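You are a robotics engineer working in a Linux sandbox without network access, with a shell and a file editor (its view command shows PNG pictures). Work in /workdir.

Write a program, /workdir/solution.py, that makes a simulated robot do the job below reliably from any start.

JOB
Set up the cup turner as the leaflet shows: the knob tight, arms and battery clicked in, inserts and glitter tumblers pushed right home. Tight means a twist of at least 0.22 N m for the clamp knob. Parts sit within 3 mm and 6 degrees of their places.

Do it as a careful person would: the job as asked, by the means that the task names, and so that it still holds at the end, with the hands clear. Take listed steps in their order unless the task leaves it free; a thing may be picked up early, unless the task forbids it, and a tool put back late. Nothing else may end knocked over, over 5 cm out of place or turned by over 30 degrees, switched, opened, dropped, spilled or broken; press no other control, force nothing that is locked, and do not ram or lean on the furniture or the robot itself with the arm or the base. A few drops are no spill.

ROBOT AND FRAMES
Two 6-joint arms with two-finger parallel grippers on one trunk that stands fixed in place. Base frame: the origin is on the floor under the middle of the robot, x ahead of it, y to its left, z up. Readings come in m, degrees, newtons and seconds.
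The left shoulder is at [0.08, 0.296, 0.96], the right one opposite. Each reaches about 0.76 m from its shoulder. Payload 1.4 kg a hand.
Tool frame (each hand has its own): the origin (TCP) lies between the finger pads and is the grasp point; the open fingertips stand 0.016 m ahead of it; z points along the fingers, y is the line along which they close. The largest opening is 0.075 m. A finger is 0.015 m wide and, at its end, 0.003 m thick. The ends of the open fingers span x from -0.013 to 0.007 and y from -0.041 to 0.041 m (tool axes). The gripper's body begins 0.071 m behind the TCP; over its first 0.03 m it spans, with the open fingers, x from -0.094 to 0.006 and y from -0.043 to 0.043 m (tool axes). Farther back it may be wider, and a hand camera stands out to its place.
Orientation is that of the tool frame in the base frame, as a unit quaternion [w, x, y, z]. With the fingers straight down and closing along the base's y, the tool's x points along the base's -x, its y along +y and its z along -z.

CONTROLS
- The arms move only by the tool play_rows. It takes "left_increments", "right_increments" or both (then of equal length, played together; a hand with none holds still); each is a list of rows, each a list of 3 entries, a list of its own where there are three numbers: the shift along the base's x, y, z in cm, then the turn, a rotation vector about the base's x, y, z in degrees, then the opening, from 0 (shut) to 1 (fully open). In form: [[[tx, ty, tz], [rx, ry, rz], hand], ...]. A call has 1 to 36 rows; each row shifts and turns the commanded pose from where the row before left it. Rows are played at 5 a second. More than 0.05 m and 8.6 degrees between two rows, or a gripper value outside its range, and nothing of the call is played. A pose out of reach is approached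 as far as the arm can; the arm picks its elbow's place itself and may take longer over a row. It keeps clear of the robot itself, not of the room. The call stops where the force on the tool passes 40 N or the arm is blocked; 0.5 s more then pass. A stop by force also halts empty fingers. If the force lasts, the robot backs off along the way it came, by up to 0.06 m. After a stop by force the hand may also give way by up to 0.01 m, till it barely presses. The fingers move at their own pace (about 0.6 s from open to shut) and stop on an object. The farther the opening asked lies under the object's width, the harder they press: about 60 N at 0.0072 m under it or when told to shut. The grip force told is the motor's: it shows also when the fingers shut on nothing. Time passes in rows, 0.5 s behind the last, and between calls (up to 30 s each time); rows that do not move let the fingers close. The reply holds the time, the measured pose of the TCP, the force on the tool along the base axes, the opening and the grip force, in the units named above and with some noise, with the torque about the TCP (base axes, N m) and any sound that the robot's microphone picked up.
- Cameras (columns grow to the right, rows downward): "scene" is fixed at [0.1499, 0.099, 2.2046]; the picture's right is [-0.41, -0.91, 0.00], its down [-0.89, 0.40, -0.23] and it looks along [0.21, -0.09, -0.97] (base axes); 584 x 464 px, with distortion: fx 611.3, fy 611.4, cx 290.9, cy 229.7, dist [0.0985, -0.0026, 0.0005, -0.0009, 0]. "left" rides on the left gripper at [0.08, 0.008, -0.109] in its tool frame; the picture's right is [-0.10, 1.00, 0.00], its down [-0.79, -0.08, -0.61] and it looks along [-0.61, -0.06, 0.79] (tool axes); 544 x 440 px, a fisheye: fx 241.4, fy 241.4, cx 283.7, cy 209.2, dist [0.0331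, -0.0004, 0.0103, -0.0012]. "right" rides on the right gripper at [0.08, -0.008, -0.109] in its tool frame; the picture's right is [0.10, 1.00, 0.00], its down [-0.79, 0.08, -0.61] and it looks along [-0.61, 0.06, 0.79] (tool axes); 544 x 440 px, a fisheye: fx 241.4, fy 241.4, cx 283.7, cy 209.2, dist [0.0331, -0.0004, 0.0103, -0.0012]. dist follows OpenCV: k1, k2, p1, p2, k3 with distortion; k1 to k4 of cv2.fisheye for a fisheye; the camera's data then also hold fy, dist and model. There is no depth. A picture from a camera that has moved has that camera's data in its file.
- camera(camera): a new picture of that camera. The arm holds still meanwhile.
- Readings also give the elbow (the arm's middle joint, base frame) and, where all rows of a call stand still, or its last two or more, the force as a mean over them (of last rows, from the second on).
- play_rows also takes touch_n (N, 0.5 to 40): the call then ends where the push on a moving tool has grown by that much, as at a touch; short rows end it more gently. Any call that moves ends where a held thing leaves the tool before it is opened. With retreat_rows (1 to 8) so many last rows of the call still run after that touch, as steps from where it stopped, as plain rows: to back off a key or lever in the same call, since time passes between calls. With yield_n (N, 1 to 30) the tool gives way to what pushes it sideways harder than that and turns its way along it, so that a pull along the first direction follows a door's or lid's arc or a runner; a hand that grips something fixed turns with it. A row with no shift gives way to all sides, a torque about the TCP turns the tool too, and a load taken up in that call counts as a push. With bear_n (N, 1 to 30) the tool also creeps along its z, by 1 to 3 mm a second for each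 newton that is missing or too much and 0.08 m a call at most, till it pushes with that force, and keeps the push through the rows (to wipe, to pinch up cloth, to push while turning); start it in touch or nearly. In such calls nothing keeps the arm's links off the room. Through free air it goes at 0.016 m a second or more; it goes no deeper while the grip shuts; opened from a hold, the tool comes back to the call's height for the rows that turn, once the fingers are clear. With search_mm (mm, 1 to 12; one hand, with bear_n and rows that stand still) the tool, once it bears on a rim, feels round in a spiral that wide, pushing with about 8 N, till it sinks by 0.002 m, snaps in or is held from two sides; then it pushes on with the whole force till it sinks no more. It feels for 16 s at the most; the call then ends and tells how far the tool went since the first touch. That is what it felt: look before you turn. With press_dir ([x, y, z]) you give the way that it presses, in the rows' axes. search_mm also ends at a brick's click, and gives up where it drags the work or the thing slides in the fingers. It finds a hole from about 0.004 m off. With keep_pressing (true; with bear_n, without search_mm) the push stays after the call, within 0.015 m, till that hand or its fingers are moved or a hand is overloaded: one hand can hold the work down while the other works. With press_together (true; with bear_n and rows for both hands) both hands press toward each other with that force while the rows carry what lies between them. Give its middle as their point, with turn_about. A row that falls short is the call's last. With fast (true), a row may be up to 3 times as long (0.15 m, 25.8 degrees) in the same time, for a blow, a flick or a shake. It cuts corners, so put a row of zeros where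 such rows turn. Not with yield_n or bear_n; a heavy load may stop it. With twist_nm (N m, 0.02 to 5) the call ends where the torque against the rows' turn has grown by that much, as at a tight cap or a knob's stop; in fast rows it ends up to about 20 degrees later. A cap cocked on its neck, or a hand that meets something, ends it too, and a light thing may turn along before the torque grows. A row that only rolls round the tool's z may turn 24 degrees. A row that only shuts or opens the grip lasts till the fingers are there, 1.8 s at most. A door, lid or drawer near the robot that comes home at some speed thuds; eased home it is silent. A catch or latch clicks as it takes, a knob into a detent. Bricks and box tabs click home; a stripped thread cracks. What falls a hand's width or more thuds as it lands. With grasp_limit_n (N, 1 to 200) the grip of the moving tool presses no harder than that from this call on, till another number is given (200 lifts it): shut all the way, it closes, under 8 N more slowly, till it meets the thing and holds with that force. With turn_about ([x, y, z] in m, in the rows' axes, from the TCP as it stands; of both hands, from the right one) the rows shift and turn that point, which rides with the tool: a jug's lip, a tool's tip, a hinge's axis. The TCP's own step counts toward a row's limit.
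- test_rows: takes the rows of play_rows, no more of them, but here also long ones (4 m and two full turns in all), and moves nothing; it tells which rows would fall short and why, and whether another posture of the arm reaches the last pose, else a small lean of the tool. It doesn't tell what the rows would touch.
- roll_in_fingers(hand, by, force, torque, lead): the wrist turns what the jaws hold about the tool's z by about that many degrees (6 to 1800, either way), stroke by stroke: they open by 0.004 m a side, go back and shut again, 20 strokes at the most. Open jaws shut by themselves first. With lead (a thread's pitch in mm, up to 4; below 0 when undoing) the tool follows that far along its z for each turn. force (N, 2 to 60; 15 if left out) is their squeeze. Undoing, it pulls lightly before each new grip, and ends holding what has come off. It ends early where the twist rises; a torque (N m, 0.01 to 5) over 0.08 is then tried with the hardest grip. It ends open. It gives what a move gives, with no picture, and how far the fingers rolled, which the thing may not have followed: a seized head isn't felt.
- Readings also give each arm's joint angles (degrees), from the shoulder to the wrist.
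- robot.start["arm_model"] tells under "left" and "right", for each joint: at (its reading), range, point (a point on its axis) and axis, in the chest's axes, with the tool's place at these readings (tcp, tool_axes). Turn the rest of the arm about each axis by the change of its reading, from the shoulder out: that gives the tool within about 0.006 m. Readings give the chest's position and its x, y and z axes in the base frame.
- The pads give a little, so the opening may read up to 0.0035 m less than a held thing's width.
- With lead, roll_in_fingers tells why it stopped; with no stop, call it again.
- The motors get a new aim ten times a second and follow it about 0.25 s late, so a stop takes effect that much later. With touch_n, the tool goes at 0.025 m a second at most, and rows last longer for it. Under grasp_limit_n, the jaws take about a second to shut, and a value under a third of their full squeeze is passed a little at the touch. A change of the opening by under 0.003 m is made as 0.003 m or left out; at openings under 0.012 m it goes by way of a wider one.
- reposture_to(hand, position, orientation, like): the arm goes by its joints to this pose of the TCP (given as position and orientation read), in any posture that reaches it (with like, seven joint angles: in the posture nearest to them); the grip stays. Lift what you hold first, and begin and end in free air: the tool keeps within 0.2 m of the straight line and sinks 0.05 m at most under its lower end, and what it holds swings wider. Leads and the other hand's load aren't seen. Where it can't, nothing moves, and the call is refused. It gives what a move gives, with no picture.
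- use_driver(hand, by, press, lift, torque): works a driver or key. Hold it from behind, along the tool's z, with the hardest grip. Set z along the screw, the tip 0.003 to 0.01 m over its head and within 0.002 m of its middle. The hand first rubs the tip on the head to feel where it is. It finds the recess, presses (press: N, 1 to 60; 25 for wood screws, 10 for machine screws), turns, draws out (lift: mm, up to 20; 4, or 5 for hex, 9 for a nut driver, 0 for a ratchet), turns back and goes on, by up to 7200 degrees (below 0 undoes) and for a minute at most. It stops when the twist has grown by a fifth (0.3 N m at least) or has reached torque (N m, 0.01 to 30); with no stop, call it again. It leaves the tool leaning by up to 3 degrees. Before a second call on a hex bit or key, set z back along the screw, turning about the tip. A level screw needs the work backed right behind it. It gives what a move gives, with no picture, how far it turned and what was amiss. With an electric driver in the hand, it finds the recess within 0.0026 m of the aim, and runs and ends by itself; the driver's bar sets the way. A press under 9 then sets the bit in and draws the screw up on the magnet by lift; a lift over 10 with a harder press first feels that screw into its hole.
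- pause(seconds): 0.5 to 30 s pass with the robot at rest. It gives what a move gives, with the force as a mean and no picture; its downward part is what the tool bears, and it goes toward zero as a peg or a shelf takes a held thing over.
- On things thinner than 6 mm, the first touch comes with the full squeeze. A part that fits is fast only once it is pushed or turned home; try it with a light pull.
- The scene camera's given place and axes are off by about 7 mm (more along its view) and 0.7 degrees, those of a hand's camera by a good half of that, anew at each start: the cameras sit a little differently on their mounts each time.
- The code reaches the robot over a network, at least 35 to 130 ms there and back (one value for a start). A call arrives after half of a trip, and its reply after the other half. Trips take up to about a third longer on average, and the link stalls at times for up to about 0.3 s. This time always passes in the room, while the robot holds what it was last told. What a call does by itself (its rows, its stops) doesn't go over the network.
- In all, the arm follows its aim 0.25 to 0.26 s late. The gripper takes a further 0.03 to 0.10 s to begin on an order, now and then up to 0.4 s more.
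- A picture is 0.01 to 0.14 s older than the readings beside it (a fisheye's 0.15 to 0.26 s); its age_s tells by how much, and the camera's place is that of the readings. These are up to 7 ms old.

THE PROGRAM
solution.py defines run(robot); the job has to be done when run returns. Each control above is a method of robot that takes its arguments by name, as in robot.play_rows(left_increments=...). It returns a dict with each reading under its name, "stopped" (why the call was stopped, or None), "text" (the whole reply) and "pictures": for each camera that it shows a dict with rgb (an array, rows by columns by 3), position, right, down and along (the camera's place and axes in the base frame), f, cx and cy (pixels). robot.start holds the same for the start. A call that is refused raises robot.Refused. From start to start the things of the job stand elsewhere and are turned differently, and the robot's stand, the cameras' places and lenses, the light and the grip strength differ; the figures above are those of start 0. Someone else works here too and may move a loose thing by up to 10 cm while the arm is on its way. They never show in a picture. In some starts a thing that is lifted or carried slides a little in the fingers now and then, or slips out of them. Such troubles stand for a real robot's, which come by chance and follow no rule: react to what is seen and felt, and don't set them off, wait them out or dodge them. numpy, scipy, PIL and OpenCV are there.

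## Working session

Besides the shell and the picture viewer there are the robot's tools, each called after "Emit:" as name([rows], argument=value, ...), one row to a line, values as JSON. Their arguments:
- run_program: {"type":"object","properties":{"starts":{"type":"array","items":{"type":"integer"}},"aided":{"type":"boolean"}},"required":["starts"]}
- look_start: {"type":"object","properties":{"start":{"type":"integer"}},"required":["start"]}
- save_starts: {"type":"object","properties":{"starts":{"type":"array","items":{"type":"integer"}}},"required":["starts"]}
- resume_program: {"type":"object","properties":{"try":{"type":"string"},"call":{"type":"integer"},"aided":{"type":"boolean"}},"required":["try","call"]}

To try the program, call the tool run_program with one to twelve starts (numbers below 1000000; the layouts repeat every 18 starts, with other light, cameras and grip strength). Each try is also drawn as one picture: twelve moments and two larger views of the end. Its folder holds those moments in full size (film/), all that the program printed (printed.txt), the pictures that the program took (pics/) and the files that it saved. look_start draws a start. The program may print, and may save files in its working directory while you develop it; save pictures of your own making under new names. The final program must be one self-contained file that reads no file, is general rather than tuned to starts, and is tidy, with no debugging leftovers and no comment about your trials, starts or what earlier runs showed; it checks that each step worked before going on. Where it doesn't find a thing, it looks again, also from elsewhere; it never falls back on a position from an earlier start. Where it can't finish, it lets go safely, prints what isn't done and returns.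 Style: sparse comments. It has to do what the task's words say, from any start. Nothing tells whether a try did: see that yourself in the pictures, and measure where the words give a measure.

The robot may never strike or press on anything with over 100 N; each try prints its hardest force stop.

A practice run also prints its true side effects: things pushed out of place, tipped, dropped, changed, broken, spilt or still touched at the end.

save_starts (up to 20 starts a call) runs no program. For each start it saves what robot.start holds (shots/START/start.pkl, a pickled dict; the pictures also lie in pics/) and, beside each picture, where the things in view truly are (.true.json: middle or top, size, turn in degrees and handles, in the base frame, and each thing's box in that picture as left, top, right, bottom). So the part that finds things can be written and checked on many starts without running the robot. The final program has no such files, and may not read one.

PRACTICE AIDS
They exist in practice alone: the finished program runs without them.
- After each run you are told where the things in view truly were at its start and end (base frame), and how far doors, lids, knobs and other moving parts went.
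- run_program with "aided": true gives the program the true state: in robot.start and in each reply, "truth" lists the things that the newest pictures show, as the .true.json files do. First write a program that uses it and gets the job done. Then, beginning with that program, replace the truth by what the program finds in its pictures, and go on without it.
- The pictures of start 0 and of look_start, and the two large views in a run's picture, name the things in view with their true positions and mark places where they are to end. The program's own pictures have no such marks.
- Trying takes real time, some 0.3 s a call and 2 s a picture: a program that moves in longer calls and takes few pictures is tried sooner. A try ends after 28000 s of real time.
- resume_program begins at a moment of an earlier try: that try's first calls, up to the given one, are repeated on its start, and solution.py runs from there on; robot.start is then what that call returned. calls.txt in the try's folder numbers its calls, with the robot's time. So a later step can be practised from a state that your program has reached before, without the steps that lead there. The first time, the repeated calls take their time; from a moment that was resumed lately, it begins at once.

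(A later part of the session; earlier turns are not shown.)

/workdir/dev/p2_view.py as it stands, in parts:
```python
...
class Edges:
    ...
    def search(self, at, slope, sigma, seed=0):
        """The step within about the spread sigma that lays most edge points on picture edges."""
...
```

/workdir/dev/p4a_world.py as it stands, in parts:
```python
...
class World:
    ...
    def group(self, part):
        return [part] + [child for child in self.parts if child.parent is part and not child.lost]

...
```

```bash
cd /workdir; cat dev/p5_grasp.py dev/p4a_world.py
```

```text
# ---------------------------------------------------------------- grasps

PAD_AHEAD = 10.0
HOVER = 0.05


def round_pinches(places, width, step=15):
    return [((x, 0, 0), T[:3, 1], width, cost) for x, cost in places for T in turns(EX, step, 180)]


# Point between the pads, closing axis, width (mm) and how little it is liked.
PINCHES = {
    "base": [((BLOCK_X, POST_Y, 80), axis, 14, 0) for axis in (EX, EY)],
    "motor": [((0, 0, 12), EY, 46, 0), ((0, 0, 22), EY, 46, 0.5), ((0, 0, 24), EX, 49.6, 1.0), ((0, 0, -12), EX, 49.6, 2),
              ((0, 0, -12), EY, 46, 2), ((0, 0, 0), EZ, 62, 2)],
    "bar": [((0, y, z), EX, 27.4, abs(y) / 40 + (z - 4) / 3) for y in (-50, -25, 0, 25, 50) for z in (4, 6)],
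    "knob": [((0, 0, z), T[:3, 0], 29.4, cost) for z, cost in ((4, 0), (0, 2)) for T in turns(EZ, 60, 180)]
    + [((0, 0, 5), T[:3, 1], 33.5, 1.5) for T in turns(EZ, 60, 180)],
    "pan": [((x, 0, 4.5), EY, 58, abs(x) / 50) for x in (-25, 0, 25)]
    + [((x, 0, 6), EX, 2, 2.5) for x in (-51, 51)] + [((x, 0, -2), EY, 58, 3) for x in (-30, 0, 30)],
    "arm": [((39, 0, 0), axis, 24, 0) for axis in (EY, EZ)] + round_pinches([(15, 1.5)], 15.8) + round_pinches([(-25, 4)], 15.8, 30),
    "insert": round_pinches([(-6, 0)], 50),
    **{kind: round_pinches([(-15, 0)], 56.2) + round_pinches([(-38, 3), (10, 3), (35, 5)], 56.2, 30) for kind in ("red", "blue")},
    "battery": [((0, 0, 9), EY, 30, 0), ((0, -4, 7), EX, 44, 0.3), ((0, -4, 0), EZ, 42, 0.6),
                ((0, 4, 7), EX, 44, 0.6), ((0, 4, 0), EZ, 42, 0.8), ((0, 0, -6), EY, 30, 1)],
}
SYMMETRIES = {"motor": [np.eye(4)], "bar": turns(EZ, 180), "knob": turns(EZ, 15), "pan": turns(EZ, 180),
              "arm": turns(EX, 90), "insert": [A @ B for A in turns(EZ, 180) for B in turns(EX, 15)],
              "red": turns(EX, 15), "blue": turns(EX, 15), "battery": [np.eye(4)]}
# The sides that a part can be put down on, and how little each is liked.
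STANCES = {"motor": {0: 0, 1: 1, 2: 1, 3: 1, 5: 1}, "bar": {0: 0}, "pan": {0: 0, 3: 4, 5: 1}, "knob": {0: 0, 3: 0.3, 5: 1},
           "arm": {0: 0}, "battery": {0: 0, 1: 0.3, 2: 0, 3: 0.3, 4: 0.3, 5: 1}, "insert": {4: 0}, "red": {4: 0}, "blue": {4: 0}}


class Grasps:
    """All the ways to take one kind of part: the tool's poses in the part's frame."""

    def __init__(self, kind):
        found = []
        for point, axis, width, cost in PINCHES[kind]:
            first = unit(np.cross(axis, EX if abs(axis[0]) < 0.01 else EZ))
            for y in (axis, -axis):
                start = pose(np.array(point) * MM, np.c_[np.cross(y, first), y, first])
                found += [(start @ T @ shift(z=-PAD_AHEAD), width * MM, cost) for T in turns(EY, 10)]
        T, width, cost = map(np.array, zip(*found))
        free = clearance(swept(T, BODY_SKIN), [new_part(kind, np.eye(4))]) > 6 * MM
        self.T, self.width, self.cost = T[free], width[free], cost[free] / 2
        hands = [np.vstack([finger_skin(w + 6 * MM), BODY_SKIN]) for w in self.width]
        hull = ConvexHull(hands[0]).vertices
        self.outline = np.array([apply(T, points[hull]) for T, points in zip(self.T, hands)])


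def awkwardness(hand, tools, lift=HOVER, least=5):
    """How awkward each of these poses is for the hand; inf where it can't be had."""
    tilt = np.arccos(np.clip(-tools[:, 2, 2], -1, 1)) / DEG
    cost = np.full(len(tools), np.inf)
    k = np.nonzero(tilt < 66)[0]
    tools = tools[k]
    room = np.minimum(hand.reaches(tools), hand.reaches(tools + pose(lift * EZ) - np.eye(4)) + 3)
    awkward = ((tilt[k] - 20) / 40) ** 2 + 8 / np.maximum(room, 1) + 2 * tools[:, 2, 1] ** 2
    for T in hand.shunned:
        awkward += 4 * (norm(tools[:, :3, 3] - T[:3, 3], axis=1) < 0.04) * ((tools[:, :3, :3] * T[:3, :3]).sum((1, 2)) > 2.85)
    cost[k] = np.where(room > least, awkward, np.inf)
    return cost


class Place:
    """A pose for a part, the straight way that it is moved to get there, and the narrowest grip that will do."""

    def __init__(self, T, way=-EZ, run=0.0, final=False, floor=TABLE_LEVEL, cost=0.0, narrowest=0.0):
        self.T, self.way, self.run, self.final, self.floor, self.cost, self.narrowest = T, way, run, final, floor, cost, narrowest


class Move:
    """One lift of a part: the hand, its grasp, where it goes, and the room beside the fingers."""

    def __init__(self, hand, grasp, width, place, room):
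        self.hand, self.grasp, self.width, self.place, self.room = hand, grasp, width, place, room


class Planner:
    LIFT_COST = 5.0

    def __init__(self, world):
        self.world = world
        self.grasps = {kind: Grasps(kind) for kind in PINCHES}

    def finger_room(self, hand, part, place, grasp, width, gaps=(8, 5, 3), spare=2.5 * MM):
        """How far (m) the fingers can open to each side there, or 0 if the hand doesn't fit."""
        obstacles, itself = self.world.fixtures + self.world.lying([part]), [new_part(part.kind, place.T)] * (part is not hand.held)
        tool = place.T @ grasp
        poses = [moved(tool, EZ * h) for h in (0, 0.015, 0.03, HOVER)]
        poses += [moved(tool, -place.way * s) for s in np.arange(place.run, 0, -0.015)]
        if clearance(swept(poses, BODY_SKIN), obstacles).min() < spare + 4.5 * MM or hand.reaches(poses[-1]) < -3:
            return 0
        for side in np.array(gaps) * MM:
            fingers = swept(poses, finger_skin(min(width + 2 * side, FULL_WIDTH)))
            least = min(clearance(fingers, obstacles[:2]).min() + 1.3 * MM, clearance(fingers, obstacles[2:]).min())
            if least > spare and clearance(fingers[:4], itself).min() > 0:
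                return side
        return 0

    def spots(self, part, keep_out, count):
        """Free places on the board or the table, far from other things and from each other."""
        grid = np.array([(x, y, 0) for x in range(-165, 136, 20) for y in range(-480, 481, 20)]) * MM
        inside = np.array(BOARD_SIZE) * MM / 2 - np.abs(grid[:, :2])
        grid[inside.min(1) < 0, 2] = -BOARD_THICKNESS * MM
        grid = apply(self.world.board.T, grid)
        others = np.vstack([apply(p.T, SKINS[p.kind]) for p in self.world.lying([part]) + keep_out])
        room = np.minimum(cKDTree(others[:, :2]).query(grid[:, :2])[0], np.abs(inside.min(1)) + 0.012)
        merit = np.minimum(room, 0.07) - 0.02 * (inside.min(1) < 0) - 0.1 * np.abs(grid[:, 0] - 0.36) - count / 400 * np.abs(grid[:, 1])
        found = []
        for k in np.argsort(-merit):
            if room[k] > 0.028 and len(found) < count and all(norm(grid[k] - p) > 0.22 / count ** 0.5 for p in found):
                found.append(grid[k])
        return found

    def stops(self, part, keep_out=(), final=False, count=10):
        """Places where the part could be put down."""
        stances = [(max(twins(part.kind, SIDES[k]), key=lambda T: T[2, :3] @ part.T[2, :3]), cost) for k, cost in STANCES[part.kind].items()]
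        stances = [(moved(S, -apply(S, FOOTING[part.kind])[:, 2].min() * EZ), cost) for S, cost in stances]
        poses, costs = map(np.array, zip(*[(pose(p) @ Y @ S, cost) for p in self.spots(part, list(keep_out), count)
                                           for Y in turns(EZ, 15) for S, cost in stances]))
        points = swept(poses, SKINS[part.kind][::3])
        free = clearance(points, self.world.lying([part]) + list(keep_out) + self.world.fixtures[2:]) > 0.014
        local = apply(inv(self.world.board.T), points)
        inside = (np.array(BOARD_SIZE) * MM / 2 - np.abs(local[..., :2])).min(-1)
        off = local[..., 2].min(1) < -4 * MM
        good = free & np.where(off, inside.max(1) < -6 * MM, inside.min(1) > -4 * MM) & (local[..., 0].min(1) > -0.195)
        return [Place(poses[k], final=final, floor=points[k, :, 2].min(), cost=costs[k] + 0.4 * off[k]) for k in np.nonzero(good)[0]]

    def costs(self, part, places):
        """For each place, the cost of each of the left hand's grasps and then of the right hand's."""
        grasps = self.grasps[part.kind]
        cost = np.array([np.hstack([awkwardness(hand, place.T @ grasps.T) + grasps.cost + place.cost for hand in self.world.hands])
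                         for place in places])
        cost[np.tile([((grasps.outline @ place.T[2, :3]).min(1) + place.T[2, 3] < place.floor + MM) | (grasps.width < place.narrowest)
                      for place in places], 2)] = np.inf
        return cost

    def takeable(self, part, place, tries=1000):
        """Whether one of the so many easiest grasps has room at that place."""
        grasps, cost = self.grasps[part.kind], self.costs(part, [place])[0]
        n = len(grasps.T)
        return any(self.finger_room(self.world.hands[g // n], part, place, grasps.T[g % n], grasps.width[g % n])
                   for g in np.argsort(cost)[:min(tries, np.isfinite(cost).sum())])

    def rated(self, part, stops, goals):
        """The stops, each made dearer by the cost of a lift from there to a goal."""
        if stops:
            for stop, cost in zip(stops, self.costs(part, stops) + self.costs(part, goals).min(0)):
                stop.cost += min(np.sort(cost)[3], 2 * self.LIFT_COST)
        return stops

    def chain(self, part, places, lifts):
        """The cheapest series of at most that many lifts from where the part lies to a final place."""
        grasps, hands = self.grasps[part.kind], self.world.hands
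        places = [Place(part.T)] + places
        cost = self.costs(part, places)
        final = np.array([place.final for place in places])
        rooms, n = {}, len(grasps.T)
        for _ in range(2500):
            to_go, choices = np.where(final, 0.0, np.inf), []
            for _ in range(lifts):
                arrive = cost + to_go[:, None]
                total = cost + arrive[1:].min(0) + self.LIFT_COST
                choices.append((total.argmin(1), arrive[1:].argmin(0) + 1))
                to_go = np.where(final, 0.0, total.min(1))
            if np.isinf(to_go[0]):
                break
            here, moves, known = 0, [], len(rooms)
            for best, target in reversed(choices):
                g, there = best[here], target[best[here]]
                hand, grasp, width = hands[g // n], grasps.T[g % n], grasps.width[g % n]
                for end in {here, there} - {end for end in (here, there) if (end, g) in rooms}:
                    rooms[end, g] = self.finger_room(hand, part, places[end], grasp, width)
                    cost[end, g] += 0.3 * max(0.008 / rooms[end, g] - 1, 0) if rooms[end, g] else np.inf
                moves.append(Move(hand, grasp, width, places[there], rooms[here, g]))
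                here = there
                if final[here]:
                    break
            if known == len(rooms):
                return to_go[0], moves
        return np.inf, []

    def next_move(self, part, goals):
        """The first lift on the way to a goal, if there is one."""
        if not self.takeable(part, Place(part.T)):
            return None
        cost, moves = self.chain(part, goals, 1)
        for bound, count in ((2 * self.LIFT_COST + 2, 10), (3 * self.LIFT_COST + 4, 45), (100, 120)):
            if cost > bound:
                other = self.chain(part, goals + self.stops(part, count=count), 4)
                cost, moves = other if other[0] < cost else (cost, moves)
        LOG("PLAN", part.kind, "%.1f" % cost, [(m.hand.side, describe(m.place.T @ m.grasp), P6(m.grasp), float(m.room)) for m in moves])
        return moves[0] if moves else None

    def onward(self, hand, *choices):
        """Where to take the held part, as it lies in the fingers: the easiest place of the first choice that
        has one; else, or if it has slid far, a place to put it down."""
        part = hand.held
        grasp = inv(part.local)
        for places in itertools.chain((choice() for choice in choices if hand.firm), (self.stops(part, count=n) for n in (10, 45))):
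            places = [place for place in places if hand.width >= place.narrowest]
            tools = np.array([place.T @ grasp for place in places]).reshape(-1, 4, 4)
            costs = awkwardness(hand, tools, 0.02, 0) + [place.cost for place in places]
            for spare, k in itertools.product((2 * MM, -0.5 * MM), np.argsort(costs)[:min(30, np.isfinite(costs).sum())]):
                room = self.finger_room(hand, part, places[k], grasp, hand.width, (8, 5, 3, 2), spare)
                if room:
                    return places[k], room
        raise Trouble("there is nowhere to put the " + part.kind)

# ---------------------------------------------------------------- the work place

ASIDES = [np.zeros(3)] + [apply(turn(EZ, a), (far, 0, 0.01)) for far in (0.02, 0.05) for a in (180, 135, 225, 90, 270, 45, 315, 0)]


def clearance(points, parts, most=0.03):
    """The least distance from the parts of each set of points (n, m, 3), up to most."""
    least = np.full(len(points), most)
    flat = points.reshape(-1, 3)
    low, high = flat.min(0) - most, flat.max(0) + most
    for part in parts:
        T = part.T
        corners = apply(T, part.shape.corners)
        a, b = corners.min(0), corners.max(0)
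        if (a < high).all() and (b > low).all():
            near = np.nonzero(((flat > a - most) & (flat < b + most)).all(1))[0]
            if len(near):
                np.minimum.at(least, near // points.shape[1], part.shape.distance(apply(inv(T), flat[near])))
    return least


def swept(poses, points):
    poses = np.asarray(poses)
    return points @ np.swapaxes(poses[:, :3, :3], 1, 2) + poses[:, None, :3, 3]


def line(A, B, step=0.015):
    distance, angle = gap(A, B)
    n = int(max(distance / step, angle / 6)) + 1
    return [blend(A, B, (k + 1) / n) for k in range(n)]


def resting(T, mm, degrees, tilt=0.15):
    """The spread of a thing that lies on something."""
    return spread((mm, mm, 0.15 + 0.6 * tilt), (tilt, tilt, degrees), level(T))


class World:
    """What the program believes about the table, kept up to date by the hands' pictures."""

    def __init__(self, robot):
        self.link = Link(robot)
        self.hands = [Hand(self.link, side) for side in ("left", "right")]
        self.board, self.base = None, None
        self.fixtures, self.parts = [], []

    def set_board(self, T):
        self.board = new_part("board", T)
        self.fixtures = [self.board] + [new_part(kind, np.eye(4), self.board) for kind in ("table", "leaflet", "wall")]

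    def other(self, hand):
        return self.hands[1 - self.hands.index(hand)]

    def lying(self, but=()):
        return [part for part in self.parts if not isinstance(part.parent, Hand) and part not in but]

    def known(self, but=()):
        return [part for part in self.lying(but) if not (part.lost or part.parent and part.parent.lost)]

    def obstacles(self, hand, but=()):
        return self.fixtures + self.lying(but) + self.other(hand).bulk()

    def group(self, part):
        return [part] + [child for child in self.parts if child.parent is part and not child.lost]

    def look(self, hand, *sought):
        view = self.register(hand.picture(), *sought)
        return view if view.quality > 0.33 else self.register(hand.picture(), *sought)

    def register(self, view, *sought):
        """Fit the hand, the parts and what it holds to a picture; sought parts may be further off."""
        hand = view.hand
        hand.place(view)
        if hand.held:
            view.own.append(new_part(hand.held.kind, inv(hand.mount) @ hand.held.local, view))
        scene = self.scenery(hand)
        doubt = adjoint(inv(hand.mount)) @ hand.calibration.doubt(view.read)
        free = {view: (view.local, doubt), **{part: (part.local, part.slack) for part in self.known()}}
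        unsure = [member for part in sought if norm(part.slack[:3]) > 4 * MM for member in self.group(part)]
        for scale in (1, 2.5):
            view.local = free[view][0]
            if locate(view, view, [self.board] + self.known(unsure), scene, doubt * scale) > 0.4:
                free[view] = free[view][0], doubt * scale
                break
        for part in sought:
            locate(view, part, self.group(part), scene, part.slack)
        edges = Edges(view, [self.board] + self.known(), scene, 4)
        counts = dict(zip(edges.parts, np.bincount(edges.who, minlength=len(edges.parts))))
        free = {thing: prior for thing, prior in free.items()
                if thing is view or thing in sought or sum(counts.get(p, 0) for p in self.group(thing)) >= 10}
        cover = adjust([edges], free, (2.0, 1.4, 1.0, 1.0))
        view.quality = edges.quality()
        view.seen = {part: (counts[part], edges.quality(np.array([p in self.group(part) for p in edges.parts])[edges.who]))
                     for part in edges.parts}
        for thing, (prior, _) in free.items():
            if view.quality < 0.28 or thing is not view and view.shows(thing) < 0.25:
                thing.local = prior
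            elif thing is view:
                carry = adjoint(hand.mount)
                hand.calibration.learn(view.read, view.T @ inv(hand.mount), carry @ cover[view] @ carry.T)
            else:
                floor = resting(thing.T, 0.4, 0.3, 0.03) if thing.parent is None else spread(0.15, 0.2)
                thing.slack = np.linalg.cholesky(cover[thing] + floor @ floor.T)
        hand.update()
        if hand.held:
            self.refit_held(hand, view, scene)
        return view

    def refit_held(self, hand, view, scene):
        """Measure how the held part lies in the fingers, and whether it has slid."""
        rider = view.own[-1]

        def fit(mm, degrees, swung=0, sunk=0):
            start = shift(z=PAD_AHEAD + sunk) @ turn(EY, swung) @ shift(z=-PAD_AHEAD) @ hand.held_at
            rider.local = inv(hand.mount) @ start
            sigma = spread((mm, 0.8, mm), (1.5, degrees, 1.5), inv(start))
            return locate(view, rider, [rider], scene, sigma, give=0.4) - abs(swung) / 1200, rider.local

        steady = fit(1.3, 2)
        trials = [fit(6, 9) if steady[0] < 0.55 else steady]
        if steady[0] < 0.34:
            trials += [fit(4, 6, swung, sunk) for swung in range(-72, 73, 12) for sunk in (0, 8)]
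        quality, local = max(trials, key=lambda trial: trial[0])
        if quality > max(steady[0] + 0.09, min(steady[0] + 0.13, 0.4), 0.3):
            distance, angle = gap(hand.held_at, hand.mount @ local)
            hand.held_at, hand.firm = hand.mount @ local, hand.firm and distance < 0.012 and angle < 10
            steady = fit(1.3, 2)
        view.held_quality, rider.local = steady
        hand.held.local = hand.mount @ rider.local

    def scenery(self, hand):
        return self.fixtures[:2] + self.known() + self.other(hand).bulk()

    def raised(self, hand, T, height):
        """T brought up to that height, and drawn towards the shoulder if need be."""
        T = moved(T, max(0, height - T[2, 3]) * EZ)
        inward = unit((hand.linkage.points[0] - T[:3, 3]) * (1, 1, 0))
        options = np.array([moved(T, inward * 0.015 * k) for k in range(12)])
        return options[np.argmax(hand.reaches(options) > 2)]

    def route(self, hand, goal, margin=0.02):
        """A free way to the goal: up, across, down."""
        start, points, obstacles = hand.T, hand.skin(), self.obstacles(hand)
        ends = clearance(swept([start, goal], points), obstacles) - 1.5 * MM
        least = min(0, *hand.reaches(np.array([start, goal]))) - 3

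        def free(path):
            path = np.array(path)
            away = [norm(path[:, :3, 3] - T[:3, 3], axis=1) for T in (start, goal)]
            needed = np.minimum(margin, np.minimum(ends[0] + 0.08 * away[0], ends[1] + 0.08 * away[1]))
            q = hand.linkage.inverse(path)
            if hand.reaches(path).min() < least or np.abs(np.diff(q, axis=0, prepend=q[:1])).max() > 20 * DEG:
                return False
            return (clearance(swept(path, points), obstacles) > needed).all()

        def way_up(T, height):
            if T[2, 3] >= height:
                return [T]
            for aside in ASIDES:
                bend = moved(T, aside)
                path = [T] + line(T, bend)[:len(aside.nonzero()[0]) * 9] + line(bend, self.raised(hand, bend, height))
                if free(path):
                    return path
            return None

        def swing(qa, qb):
            n = int(np.abs(qb - qa).max() / (3 * DEG)) + 2
            return list(hand.linkage.forward(qa + np.outer(np.arange(1, n + 1) / n, qb - qa))[0])

        def candidates():
            pairs, rng = [], np.random.default_rng(0)
            near = norm((goal - start)[:2, 3]) < 0.06
            for height in np.r_[[0, 0.82] * int(near), np.arange(0.85, 1.07, 0.03)]:
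                up = way_up(start, height)
                down = up and way_up(goal, height)
                if down:
                    pairs.append((up, down, hand.linkage.inverse(np.array([up[-1], down[-1]]))))
                    yield up, swing(*pairs[-1][2]), down
                    yield up, line(up[-1], down[-1]), down
            for k in range(60 * bool(pairs)):
                up, down, (qa, qb) = pairs[rng.integers(len(pairs))]
                via = qa + rng.uniform(size=6) * (qb - qa) + rng.normal(size=6) * (5 + k / 3) * DEG
                yield up, swing(qa, via) + swing(via, qb), down

        paths = (up[1:] + across[:-1] + down[::-1] for up, across, down in candidates() if free(across))
        return next(filter(hand.may, itertools.islice(paths, 15)), None) if hand.reaches(goal) > -8 else None

    def travel(self, hand, goal, speed=0.04):
        hand.strayed()
        path = self.route(hand, goal)
        if path is None:
            raise Trouble("no free way for the %s hand" % hand.side)
        hand.go(*path, speed=speed)
        if hand.strayed():
            raise Trouble("the %s hand was held up on its way" % hand.side)

    def park(self, hand):
        y = np.clip(self.board.T[1, 3] + hand.sign * 0.46, -0.42, 0.48)
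        goal = pose((0.26, y, 1.0)) @ turn(EY, -10) @ DOWN
        if gap(hand.T, goal)[0] > 0.03:
            self.travel(hand, goal)
```

```bash
cd /workdir; sed -n 740,900p runs/039_start256/log.txt | cut -c1-230
```

```text
    push 10.0/1.8/6
  #486 t767 play l 3  [476.1  85.4 829.1] F [-6.3  2.4 -2.7] M [-0.03, -0.02, 0.05] w23.4 g51  
    push 14.1/2.2/7
  #487 t768 play l 3  [479.8  85.9 828.9] F [-5.1  0.8 -3.3] M [-0.07, -0.13, 0.05] w23.4 g50  
    push 17.7/2.7/6
  #488 t770 play l 3  [480.5  86.  829.2] F [-2.7 -2.8  1.6] M [-0.09, -0.56, 0.1] w23.4 g51  
    push 18.4/4.0/4
  #489 t771 play l 3  [480.8  86.2 829.3] F [-4.7 -1.1 -0.3] M [-0.05, -0.19, 0.1] w23.4 g51  
    push 18.7/5.4/5
  #490 t772 play l 5  [476.8  84.2 829.2] F [ 6.7 -3.7 -1.9] M [0.05, 0.05, -0.02] w23.4 g52  
  hop False short 3.9
 look #491 left q0.54 corr [-0.1 0.4 0.3|-0.1 0.0 -0.1] board:69/0.74 base:518/0.51 rest:66/0.50 rest:29/0.60 red:70/0.48 pan:218/0.38 pan:199/0.50 motor:29/0.18 motor:72/0.63 battery:71/0.72 bar:111/0.39 arm:140/0.64 cpu1.0
   sought base q0.51 moved [-0.2 -0.9 -0.0|-0.0 0.0 0.0] err [-7.6 -1.6  1.1] y-90.0 t0
   held q0.38 moved [-0.2 0.0 0.1|-0.0 0.3 -0.2] true(base) [-20. -27.  72.] err [ 1.  -1.1  0.8] t90
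SLID right arm travel 18.6 offsets 3.6 0.4 0.4 True
  #492 t775 play l 1  [476.6  84.1 828.7] F [ 0.7  0.2 -0.2] M [-0.02, 0.0, 0.0] w40.3 g0  
  #493 t777 play l 6  [476.2  85.  877.8] F [-0.7  1.  -1.7] M [-0.01, -0.02, 0.03] w40.3 g0  
 look #494 left q0.53 corr [-0.3 0.0 -0.2|-0.0 -0.0 -0.0] board:82/0.77 base:481/0.51 rest:65/0.39 rest:48/0.40 red:86/0.52 blue:21/0.74 pan:170/0.54 pan:132/0.32 motor:68/0.46 motor:69/0.59 battery:73/0.68 bar:145/0.48 arm:130/0.
   sought base q0.51 moved [0.0 -0.4 0.1|-0.0 0.0 0.1] err [-7.6 -2.   1.2] y-90.0 t0
   sought arm q0.58 moved [-2.7 0.2 0.0|-0.0 -0.8 -0.3] true(base) [-20. -27.  69.] err [-1.9 -0.2  4. ] t93
SITS right arm 0.58 offsets 6.6 0.6 1.0 True False
PRESS right t52/y14 t14/y-90 [66.2 -27.1 121.7|116.7 117.1 -5.6]
  #496 t786 play l 15  [524.9  83.8 887.6] F [-1.8  0.7  1. ] M [0.0, -0.04, 0.07] w8.6 g0  
 look #497 left q0.57 corr [-0.5 -0.6 -0.4|0.1 0.2 0.1] board:135/0.83 base:258/0.55 rest:87/0.30 red:20/0.46 insert:56/0.47 pan:143/0.45 pan:136/0.60 motor:64/0.72 motor:22/0.65 battery:20/0.61 bar:63/0.78 arm:140/0.32 arm:88/0.6
   sought base q0.55 moved [0.6 2.1 -0.2|-0.0 -0.0 0.2] err [-7.   0.1  1.1] y-90.0 t0
  #498 t788 play l 1  [526.5  86.4 883.7] F [ 8.9 -4.8  1.1] M [0.09, 0.07, 0.01] w8.6 g0  
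  #499 t789 play l 1  [525.7  86.2 875.7] F [ 5.3 -2.8  0.4] M [0.05, 0.03, 0.03] w8.6 g0  
  #500 t790 play l 1  [525.4  87.2 873.2] F [ 5.4 -3.2  0.7] M [0.02, 0.04, -0.01] w8.6 g0  
  #501 t791 play l 3  [526.1  86.7 871.5] F [ 4.6 -3.2  4.7] M [-0.01, 0.05, -0.03] w8.6 g0  
    push 1.8/4.2/7
  #502 t792 play l 4  [525.4  87.  870. ] F [ 3.7 -2.9  8.6] M [0.01, 0.07, 0.03] w8.6 g0  
    push 3.2/8.6/10
  #503 t794 play l 4  [524.7  86.7 868.7] F [-3.7  1.3 12.1] M [0.05, 0.02, 0.03] w8.6 g0  
    push 4.5/13.3/13
  #504 t795 play l 4  [524.3  87.8 867.4] F [-4.4 -0.5 15.6] M [0.12, -0.02, 0.02] w8.3 g0  
    push 5.8/18.0/16
  #505 t796 play l 4  [523.   88.  865.8] F [-2.8  0.8 21. ] M [0.07, 0.1, -0.01] w8.3 g0  
    push 7.4/22.4/21
  #506 t797 play l 3  [521.5  89.1 862.4] F [-3.9 -0.4 26.2] M [0.16, 0.06, -0.03] w8.3 g0  
    push 10.7/24.9/26
  #507 t798 play l 3  [521.1  89.6 858.6] F [ 0.  -2.5 28.1] M [0.15, 0.09, -0.02] w8.3 g0  
    push 14.5/27.0/28
  #508 t800 play l 3  [520.9  89.7 857.2] F [-0.1 -1.7 33.6] M [0.15, 0.13, 0.0] w8.3 g0  
    push 15.9/31.5/34
  #510 t804 play r 14  [347.2 101.7 836.3] F [-1.8 -4.2  2.6] M [-0.09, 0.08, 0.04] w8.3 g0  
 look #511 right q0.58 corr [0.2 -0.0 -1.4|-0.1 -0.1 -0.1] board:102/0.78 base:607/0.54 rest:55/0.22 rest:167/0.70 red:54/0.48 blue:74/0.79 insert:84/0.68 pan:149/0.61 pan:132/0.68 motor:61/0.66 motor:40/0.49 battery:15/0.76 bar:4
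   sought base q0.54 moved [-1.5 -0.6 -0.0|0.0 -0.0 -0.6] err [-8.6 -0.5  1. ] y-90.0 t0
  #512 t806 play r 1  [352.4 101.  834. ] F [ 0.3  2.  -0.9] M [-0.01, 0.03, 0.0] w8.3 g0  
  #513 t806 play r 1  [356.1 101.3 833.4] F [-1.3 -2.7 -0.1] M [0.0, 0.0, 0.0] w8.3 g0  
  #514 t807 play r 1  [361.6  99.6 833.5] F [-0.7 -2.6 -0.5] M [-0.01, -0.04, -0.09] w8.3 g0  
  #515 t808 play r 3  [367.  101.  834.4] F [-3.6 -2.   0.7] M [0.02, -0.08, -0.08] w8.3 g0  
    push 5.3/0.3/4
  #516 t809 play r 3  [368.3 100.7 833.3] F [-7.1 -3.7  3.1] M [-0.12, -0.04, -0.09] w8.3 g0  
    push 6.6/2.4/9
  #517 t811 play r 4  [369.1 100.5 834.3] F [-6.3 -3.4  2.4] M [-0.06, 0.04, -0.01] w8.3 g0  
    push 7.4/4.8/8
  #518 t812 play r 4  [369.7 100.4 834.6] F [-8.2 -0.4  1.1] M [-0.02, 0.0, -0.03] w7.9 g0  
    push 7.9/7.2/8
  #519 t813 play r 3  [370.9  99.4 834.9] F [-10.3  -1.7   1.4] M [-0.06, 0.08, 0.0] w7.9 g0  
    push 9.1/9.4/11
  #520 t814 play r 3  [374.8  99.3 837.3] F [-11.5   0.1   3.7] M [-0.11, 0.1, -0.07] w7.9 g0  
    push 12.9/10.4/12
  #521 t816 play r 3  [376.5  99.2 836.3] F [-20.4  -5.    5.9] M [-0.19, -0.03, -0.22] w7.9 g0  
    push 14.6/12.3/22
  #522 t817 play r 4  [377.2  99.3 836.6] F [-19.1  -1.5   7.1] M [-0.22, 0.08, -0.19] w7.9 g0  
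    push 15.3/14.7/20
  #523 t818 play r 4  [378.4  98.9 837.3] F [-23.5  -2.4   5. ] M [-0.21, 0.05, -0.16] w7.9 g0  
    push 16.5/16.9/24
  #524 t820 play r 3  [379.1  98.7 837. ] F [-23.1  -1.7   9.5] M [-0.08, 0.23, -0.08] w7.9 g0  
    push 17.1/19.3/25
  #525 t821 play r 3  [380.2  98.4 837.7] F [-26.4  -2.1   5.9] M [-0.1, 0.16, -0.15] w7.9 g0  
    push 18.2/21.5/27
  #526 t822 play r 3  [381.   98.1 837.6] F [-30.2  -4.9   7.5] M [-0.06, 0.14, -0.15] w7.6 g0  
    push 19.0/23.8/32
  #527 t823 play r 3  [382.3  97.6 837.9] F [-33.2  -5.3   8.4] M [-0.1, 0.19, -0.15] w7.6 g0  
    push 20.3/26.0/35
  #528 t826 play r 12  [365.1 101.3 833.5] F [-1.7 -2.5  0.9] M [0.0, -0.04, -0.04] w8.3 g0  
  #529 t828 play l 8  [526.5  86.7 870.2] F [ 5.3 -1.7 10.4] M [0.1, 0.17, -0.07] w8.6 g0  
  #530 t830 play l 5  [526.9  87.  904.4] F [-11.1   4.2  -2.9] M [-0.01, -0.12, -0.02] w8.6 g0  
  #531 t832 play r 5  [354.6 100.6 866.9] F [ 1.2  1.5 -1.9] M [0.03, 0.03, 0.01] w8.3 g0  
 look #532 right q0.59 corr [0.2 -0.6 0.4|0.2 0.1 0.0] board:75/0.81 base:685/0.56 rest:56/0.31 rest:183/0.61 red:56/0.54 blue:75/0.83 insert:86/0.65 pan:171/0.56 pan:168/0.72 motor:64/0.68 motor:60/0.64 battery:18/0.80 bar:67/0.6
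   sought base q0.56 moved [0.4 0.4 0.0|-0.0 -0.0 0.0] err [-9.1 -0.1  1.1] y-90.0 t0
   sought arm q0.66 moved [-1.9 -0.2 -0.7|-0.0 -1.3 0.2] true(base) [-17. -26.  70.] err [-5.6 -2.3  2.5] t93
SITS right arm 0.66 offsets 7.2 1.4 1.5 True False
PRESS right t52/y14 t14/y-75 [66.0 -27.2 121.7|99.9 131.4 -2.8]
  #534 t839 play r 13  [ 269.  -342.   998.6] F [-2.7 -0.2 -1.7] M [0.09, 0.05, 0.03] w8.3 g0  
  #536 t840 play l 4  [524.9  85.3 886.8] F [ 2.  -0.6  0.3] M [0.0, 0.03, -0.05] w8.6 g0  
 look #537 left q0.48 corr [0.0 -0.1 -0.4|-0.1 0.0 -0.1] board:125/0.80 base:334/0.44 rest:107/0.45 red:34/0.35 insert:84/0.51 pan:144/0.35 pan:128/0.57 motor:63/0.69 motor:32/0.56 battery:17/0.67 bar:117/0.44 arm:130/0.13 arm:46/
   sought base q0.44 moved [1.0 -1.6 -0.1|-0.0 0.0 0.3] err [-8.1 -1.7  0.9] y-90.0 t0
  #538 t842 play l 1  [525.6  84.9 883.4] F [1.  0.3 1.2] M [0.0, 0.05, -0.03] w8.6 g0  
  #539 t843 play l 1  [526.9  84.3 876.4] F [ 1.6 -0.8  1. ] M [-0.02, 0.06, -0.05] w8.6 g0  
  #540 t844 play l 1  [525.6  84.9 872. ] F [-6.2  3.6 -2. ] M [0.01, -0.06, -0.02] w8.6 g0  
  #541 t845 play l 3  [526.2  85.2 871. ] F [ 5.4 -2.6  7.5] M [0.06, 0.13, 0.0] w8.6 g0  
    push 1.1/4.9/10
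  #542 t846 play l 4  [525.3  85.  869.3] F [-7.4  2.9  7.6] M [-0.02, 0.01, -0.01] w8.6 g0  
    push 2.7/9.2/11
  #543 t848 play l 3  [525.4  86.2 868.4] F [-3.6  1.5 12.8] M [0.08, 0.1, -0.03] w8.6 g0  
    push 3.6/14.2/13
  #544 t849 play l 4  [524.6  86.2 867.1] F [ 0.8 -0.2 20.4] M [0.11, 0.19, 0.03] w8.3 g0  
    push 4.9/18.8/20
  #545 t850 play l 3  [522.9  87.5 864.4] F [-0.6  0.1 23.7] M [0.09, 0.09, -0.03] w8.3 g0  
    push 7.5/22.1/24
  #546 t851 play l 3  [522.5  87.5 861.4] F [-3.1  1.6 25.1] M [0.11, 0.04, -0.04] w8.3 g0  
    push 10.5/25.0/25
  #547 t852 play l 3  [521.6  88.2 857.9] F [-5.1  0.8 29.1] M [0.14, 0.06, -0.01] w8.3 g0  
    push 13.9/27.4/30
  #549 t856 play r 14  [347.1 100.2 835.2] F [-1.9 -3.2  1.9] M [-0.04, 0.04, 0.01] w8.3 g0  
 look #550 right q0.58 corr [0.5 0.2 -1.1|-0.2 -0.1 -0.1] board:103/0.78 base:601/0.54 rest:55/0.11 rest:163/0.71 red:58/0.53 blue:79/0.81 insert:81/0.72 pan:146/0.62 pan:135/0.68 motor:61/0.68 motor:37/0.45 battery:13/0.85 bar:39
   sought base q0.54 moved [-0.7 1.1 0.0|0.0 -0.0 -0.4] err [-8.8 -0.5  0.9] y-90.0 t0
  #551 t858 play r 1  [350.   99.  834.7] F [-1.3 -3.   1. ] M [-0.04, -0.02, 0.03] w8.3 g0  
  #552 t859 play r 1  [354.2  99.3 833.3] F [-2.6 -4.   1.9] M [-0.01, 0.0, 0.02] w8.3 g0  
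  #553 t860 play r 1  [360.4  99.5 834.1] F [-1.9 -2.8 -0.1] M [0.03, -0.03, -0.04] w8.3 g0  
  #554 t861 play r 3  [364.6  99.4 833.8] F [-2.1 -2.3  0.4] M [0.03, -0.01, -0.07] w8.3 g0  
    push 4.1/0.8/3
  #555 t862 play r 3  [371.2  98.6 835.7] F [-1.5 -1.8  0.6] M [0.01, -0.02, 0.02] w8.3 g0  
    push 10.6/0.6/2
  #556 t863 play r 3  [373.2  98.4 833.6] F [-11.6  -6.9   8. ] M [-0.17, -0.09, -0.14] w8.3 g0  
    push 12.6/2.4/16
  #557 t865 play r 4  [373.6  98.7 834.7] F [-6.8  1.6  5.1] M [-0.17, -0.02, -0.1] w8.3 g0  
    push 13.0/4.8/9
  #558 t866 play r 4  [374.7  98.6 835.2] F [-9.   0.1  4.3] M [-0.13, -0.05, -0.08] w7.9 g0  
    push 14.1/7.0/10
  #559 t867 play r 3  [375.2  98.4 835.7] F [-12.4  -4.    3.2] M [-0.03, -0.02, -0.06] w7.9 g0  
    push 14.6/9.4/13
  #560 t869 play r 4  [375.9  97.7 836.2] F [-13.   -4.4   4. ] M [-0.06, 0.17, 0.09] w7.9 g0  
    push 15.3/11.8/14
  #561 t870 play r 3  [379.8  95.1 837.1] F [-16.2  -4.5   3. ] M [-0.08, 0.06, -0.04] w8.6 g0  
    push 19.1/12.7/17
  #562 t871 play r 3  [381.7  94.5 836. ] F [-23.8  -6.7   8.2] M [-0.1, -0.07, -0.11] w8.6 g1  
    push 21.0/14.5/26
  #563 t872 play r 4  [382.6  94.  836.2] F [-23.5  -5.5   9. ] M [-0.11, 0.03, -0.03] w8.6 g2  
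    push 21.8/16.8/26
  #564 t874 play r 4  [383.3  93.6 836. ] F [-24.4  -1.3   9.4] M [-0.2, 0.2, 0.06] w8.6 g2  
    push 22.5/19.1/26
  #565 t875 play r 3  [384.4  93.2 836.8] F [-28.5  -5.2   7.5] M [-0.03, 0.14, 0.04] w8.6 g2  
    push 23.6/21.3/30
  #566 t876 play r 3  [385.5  92.7 837. ] F [-31.8  -5.9   7.4] M [-0.02, 0.0, -0.03] w8.6 g3  
    push 24.7/23.5/33
  #567 t877 play r 3  [386.4  92.  836.8] F [-34.1  -5.4   9.8] M [-0.07, 0.17, 0.01] w8.6 g2  
    push 25.6/25.7/36
  #568 t880 play r 12  [369.1  98.3 834.8] F [ 1.3  4.8 -0.6] M [-0.07, 0.0, -0.07] w8.3 g0  
  #569 t882 play l 7  [527.2  86.5 869.8] F [-3.   1.6  8.7] M [0.1, 0.0, 0.05] w8.6 g0  
  #570 t884 play l 5  [525.6  86.5 903.4] F [-3.2  1.8 -0.9] M [-0.01, -0.05, -0.01] w8.6 g0  
  #571 t885 play r 5  [357.9  98.9 868.4] F [ 3.2  2.9 -2.6] M [0.05, -0.02, 0.03] w8.3 g0  
 look #572 right q0.57 corr [0.1 -0.5 0.4|0.2 0.0 0.0] board:74/0.78 base:672/0.55 rest:46/0.09 rest:181/0.60 red:53/0.53 blue:79/0.82 insert:83/0.66 pan:181/0.56 pan:168/0.68 motor:66/0.68 motor:64/0.69 battery:20/0.80 bar:66/0.6
   sought base q0.55 moved [0.3 0.8 0.0|-0.0 -0.0 -0.0] err [-9.5 -0.8  1. ] y-90.0 t0
   sought arm q0.71 moved [-1.3 0.8 -0.2|-0.0 -0.0 0.1] true(base) [-17. -26.  70.] err [ 0.  -2.2  2.6] t92
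SITS right arm 0.71 offsets 1.6 0.6 0.2 True True
HOME right arm
TIME right arm 885.3
PLAN insert 5.3 [('left', 't19/y0', '[-9.4 0.0 9.4|0.0 160.0 0.0]', 0.008)]
  #574 t891 play r 13  [ 267.7 -342.7 1001.5] F [-1.9  2.3 -0.2] M [-0.08, 0.05, -0.06] w8.3 g0  
  #576 t895 play l 14  [350.5 398.2 837.1] F [-0.6  1.1  2.6] M [-0.08, 0.05, -0.05] w65.9 g0  
 look #577 left q0.52 corr [2.0 1.1 0.1|0.2 -0.0 -0.2] board:137/0.71 base:538/0.49 rest:18/0.23 rest:77/0.42 red:25/0.81 blue:97/0.69 insert:112/0.50 pan:109/0.46 pan:148/0.61 motor:42/0.33 motor:25/0.43 battery:35/0.55 bar:56/0.
   sought insert q0.50 moved [0.4 -0.9 -0.4|0.0 0.5 -0.3] err [-8.1  0.4  0.5] y-90.0 t90
  relocate insert 1 stayed 1.43 found 1.40 [1.6 -0.2 -1.8|-1.5 -0.8 0.1]
  #578 t899 play l 3  [352.1 396.9 823.7] F [-0.1  0.7  1.6] M [-0.06, 0.05, -0.04] w65.9 g0  
  #579 t900 play l 3  [353.5 395.5 810.5] F [-2.4  0.9  1.8] M [-0.04, 0.02, -0.02] w65.9 g0  
  #580 t901 play l 1  [353.2 395.9 800.3] F [-0.2  0.2  1.5] M [0.0, -0.01, -0.02] w65.9 g0  
 look #581 left q0.51 corr [0.2 -0.3 0.1|0.1 -0.0 0.1] board:110/0.71 base:383/0.49 rest:24/0.09 rest:55/0.34 red:11/0.60 blue:55/0.60 insert:125/0.53 pan:107/0.55 pan:157/0.68 motor:37/0.45 bar:34/0.61 arm:103/0.53 arm:74/0.56 kn
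   sought insert q0.53 moved [-0.6 0.2 0.2|0.0 0.1 -0.0] err [-8.4  0.3  0.3] y-90.0 t90
```

```bash
cd /workdir; cat > tmp/presses.py <<'E'
import re,glob,sys
for f in sorted(glob.glob('runs/03[6-9]_start*/log.txt')):
    L=open(f).read().split('\n')
    for i,l in enumerate(L):
        if l.startswith('PRESS') and len(l.split())>4:
            j=i+1
            while j<len(L) and not L[j].startswith(('SITS','TROUBLE','END')):j+=1
            if j>=len(L) or ' arm' not in L[j]:continue
            side=l.split()[1][0]
            rows=[(L[k],L[k+1]) for k in range(i,j) if ' play %s '%side in L[k] and L[k+1].startswith('    push')]
            if not rows:continue
            r,p=rows[-1]
            F=re.search(r'F \[(.*?)\]',r).group(1)
            z=[float(re.search(r'\[(.*?)\]',x[0]).group(1).split()[2]) for x in rows]
            print(f[5:17],l.split()[1][0],l.split()[2],'F',F,'|',p.strip(),'dz %.1f'%(z[-1]-z[0]),'CLICK' if 'click' in ''.join(L[i:j]) else '-',L[j][5:])
E
python3 tmp/presses.py | tail -70
```

```text
039_start252 r t52/y31 F -11.4   0.9   1.5 | push 10.8/12.2/12 dz -1.5 - LE left arm the right hand was held up (stopped in row 3 (left hand): the force on the tool passed its limit at 41 N (the readings are from after the stop); the commanded pose is now the measured one)
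039_start252 r t52/y59 F -15.3   0.9   4.6 | push 10.7/13.9/16 dz -1.3 - right arm 0.74 offsets 1.8 1.1 0.7 True True
039_start253 r t52/y86 F -18.3  -3.6   1.7 | push 15.4/13.8/19 dz 0.4 - left arm 0.72 offsets 0.8 0.7 0.8 True True
039_start253 r t52/y87 F -18.1  -3.6   1.3 | push 13.1/16.0/19 dz 0.9 - right arm 0.73 offsets 0.8 0.8 1.0 True True
039_start254 r t52/y74 F -15.6  -0.3   3.  | push 11.6/14.0/16 dz 2.7 - LE left arm the base has been moved
039_start254 r t52/y67 F -0.4 -2.  -0.1 | push 43.9/5.6/2 dz 31.4 - right arm 0.36 offsets 3.8 0.4 0.2 True False
039_start254 r t52/y66 F -18.4  -1.7   6.9 | push 10.0/14.4/20 dz 2.3 - right arm 0.71 offsets 1.9 1.1 0.7 True True
039_start256 r t52/y14 F -18.5  -3.8   4.4 | push 16.5/15.2/19 dz 3.5 - left arm 0.64 offsets 1.1 0.8 0.5 True True
039_start256 r t52/y14 F -33.2  -5.3   8.4 | push 20.3/26.0/35 dz 3.5 - right arm 0.66 offsets 7.2 1.4 1.5 True False
039_start256 r t52/y14 F -34.1  -5.4   9.8 | push 25.6/25.7/36 dz 3.0 - right arm 0.71 offsets 1.6 0.6 0.2 True True
039_start257 r t52/y72 F -18.2  -2.3   1.3 | push 15.5/14.7/18 dz 2.5 - left arm 0.38 offsets 0.7 0.9 0.9 True True
039_start257 r t52/y25 F -25.9 -14.    7.8 | push 13.4/23.9/30 dz 3.9 - LE right arm the right hand was held up (stopped in row 3 (right hand): the force on the tool passed its limit at 40 N (the readings are from after the stop); the commanded pose is now the measured one)
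039_start257 r t52/y25 F -15.1  -7.    0.1 | push 9.4/15.8/17 dz -0.2 - right arm 0.66 offsets -0.0 0.5 0.4 True True
039_start259 r t52/y15 F -17.3  -4.8   0.2 | push 17.3/16.1/18 dz -2.8 - left arm 0.67 offsets 0.4 0.8 0.4 True True
039_start259 r t52/y1 F -13.1   0.2  -0.2 | push 15.2/14.7/13 dz -1.1 - right arm 0.74 offsets 1.4 0.6 0.4 True True
039_start262 r t52/y72 F -16.3  -3.    0.3 | push 11.1/14.2/17 dz 1.4 - left arm 0.69 offsets 0.3 0.4 0.2 True True
039_start262 l t52/y-73 F -15.1  -2.4   0.9 | push 10.6/14.2/15 dz 3.2 - right arm 0.66 offsets -0.1 1.2 0.8 True True
039_start265 r t52/y70 F -16.7  -0.2   3.3 | push 17.7/13.5/17 dz 0.8 - left arm 0.64 offsets -0.0 0.4 0.2 True True
039_start265 l t52/y-75 F -13.7  -1.    0.5 | push 15.9/14.7/14 dz 1.2 - right arm 0.59 offsets 0.9 1.1 1.1 True True
039_start267 r t52/y59 F -2.  -1.9  4.7 | push 52.6/-2.5/5 dz 11.4 - left arm 0.32 offsets 3.1 3.4 3.8 True False
039_start267 r t52/y32 F -15.1   1.7   2.8 | push 12.0/15.0/15 dz -0.5 - left arm 0.68 offsets 1.3 0.7 0.7 True True
039_start267 r t52/y31 F -15.6   0.3   1.  | push 11.3/15.7/16 dz -1.2 - right arm 0.75 offsets 1.6 1.0 0.8 True True
039_start268 r t52/y29 F -31.6  -5.1   3.  | push 24.5/26.2/32 dz 3.5 - left arm 0.69 offsets 0.8 0.6 0.5 True True
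039_start268 r t52/y14 F -19.6  -7.5   1.5 | push 10.7/14.3/21 dz -1.4 - right arm 0.61 offsets 0.8 0.9 0.6 True True
039_start269 r t52/y73 F -12.7   1.6   1.4 | push 14.3/14.9/13 dz 1.7 - left arm 0.68 offsets 1.0 0.6 0.2 True True
039_start269 l t52/y-72 F -16.9  -2.1   1.4 | push 14.9/17.4/17 dz 2.9 - right arm 0.73 offsets 0.2 0.5 0.6 True True
```

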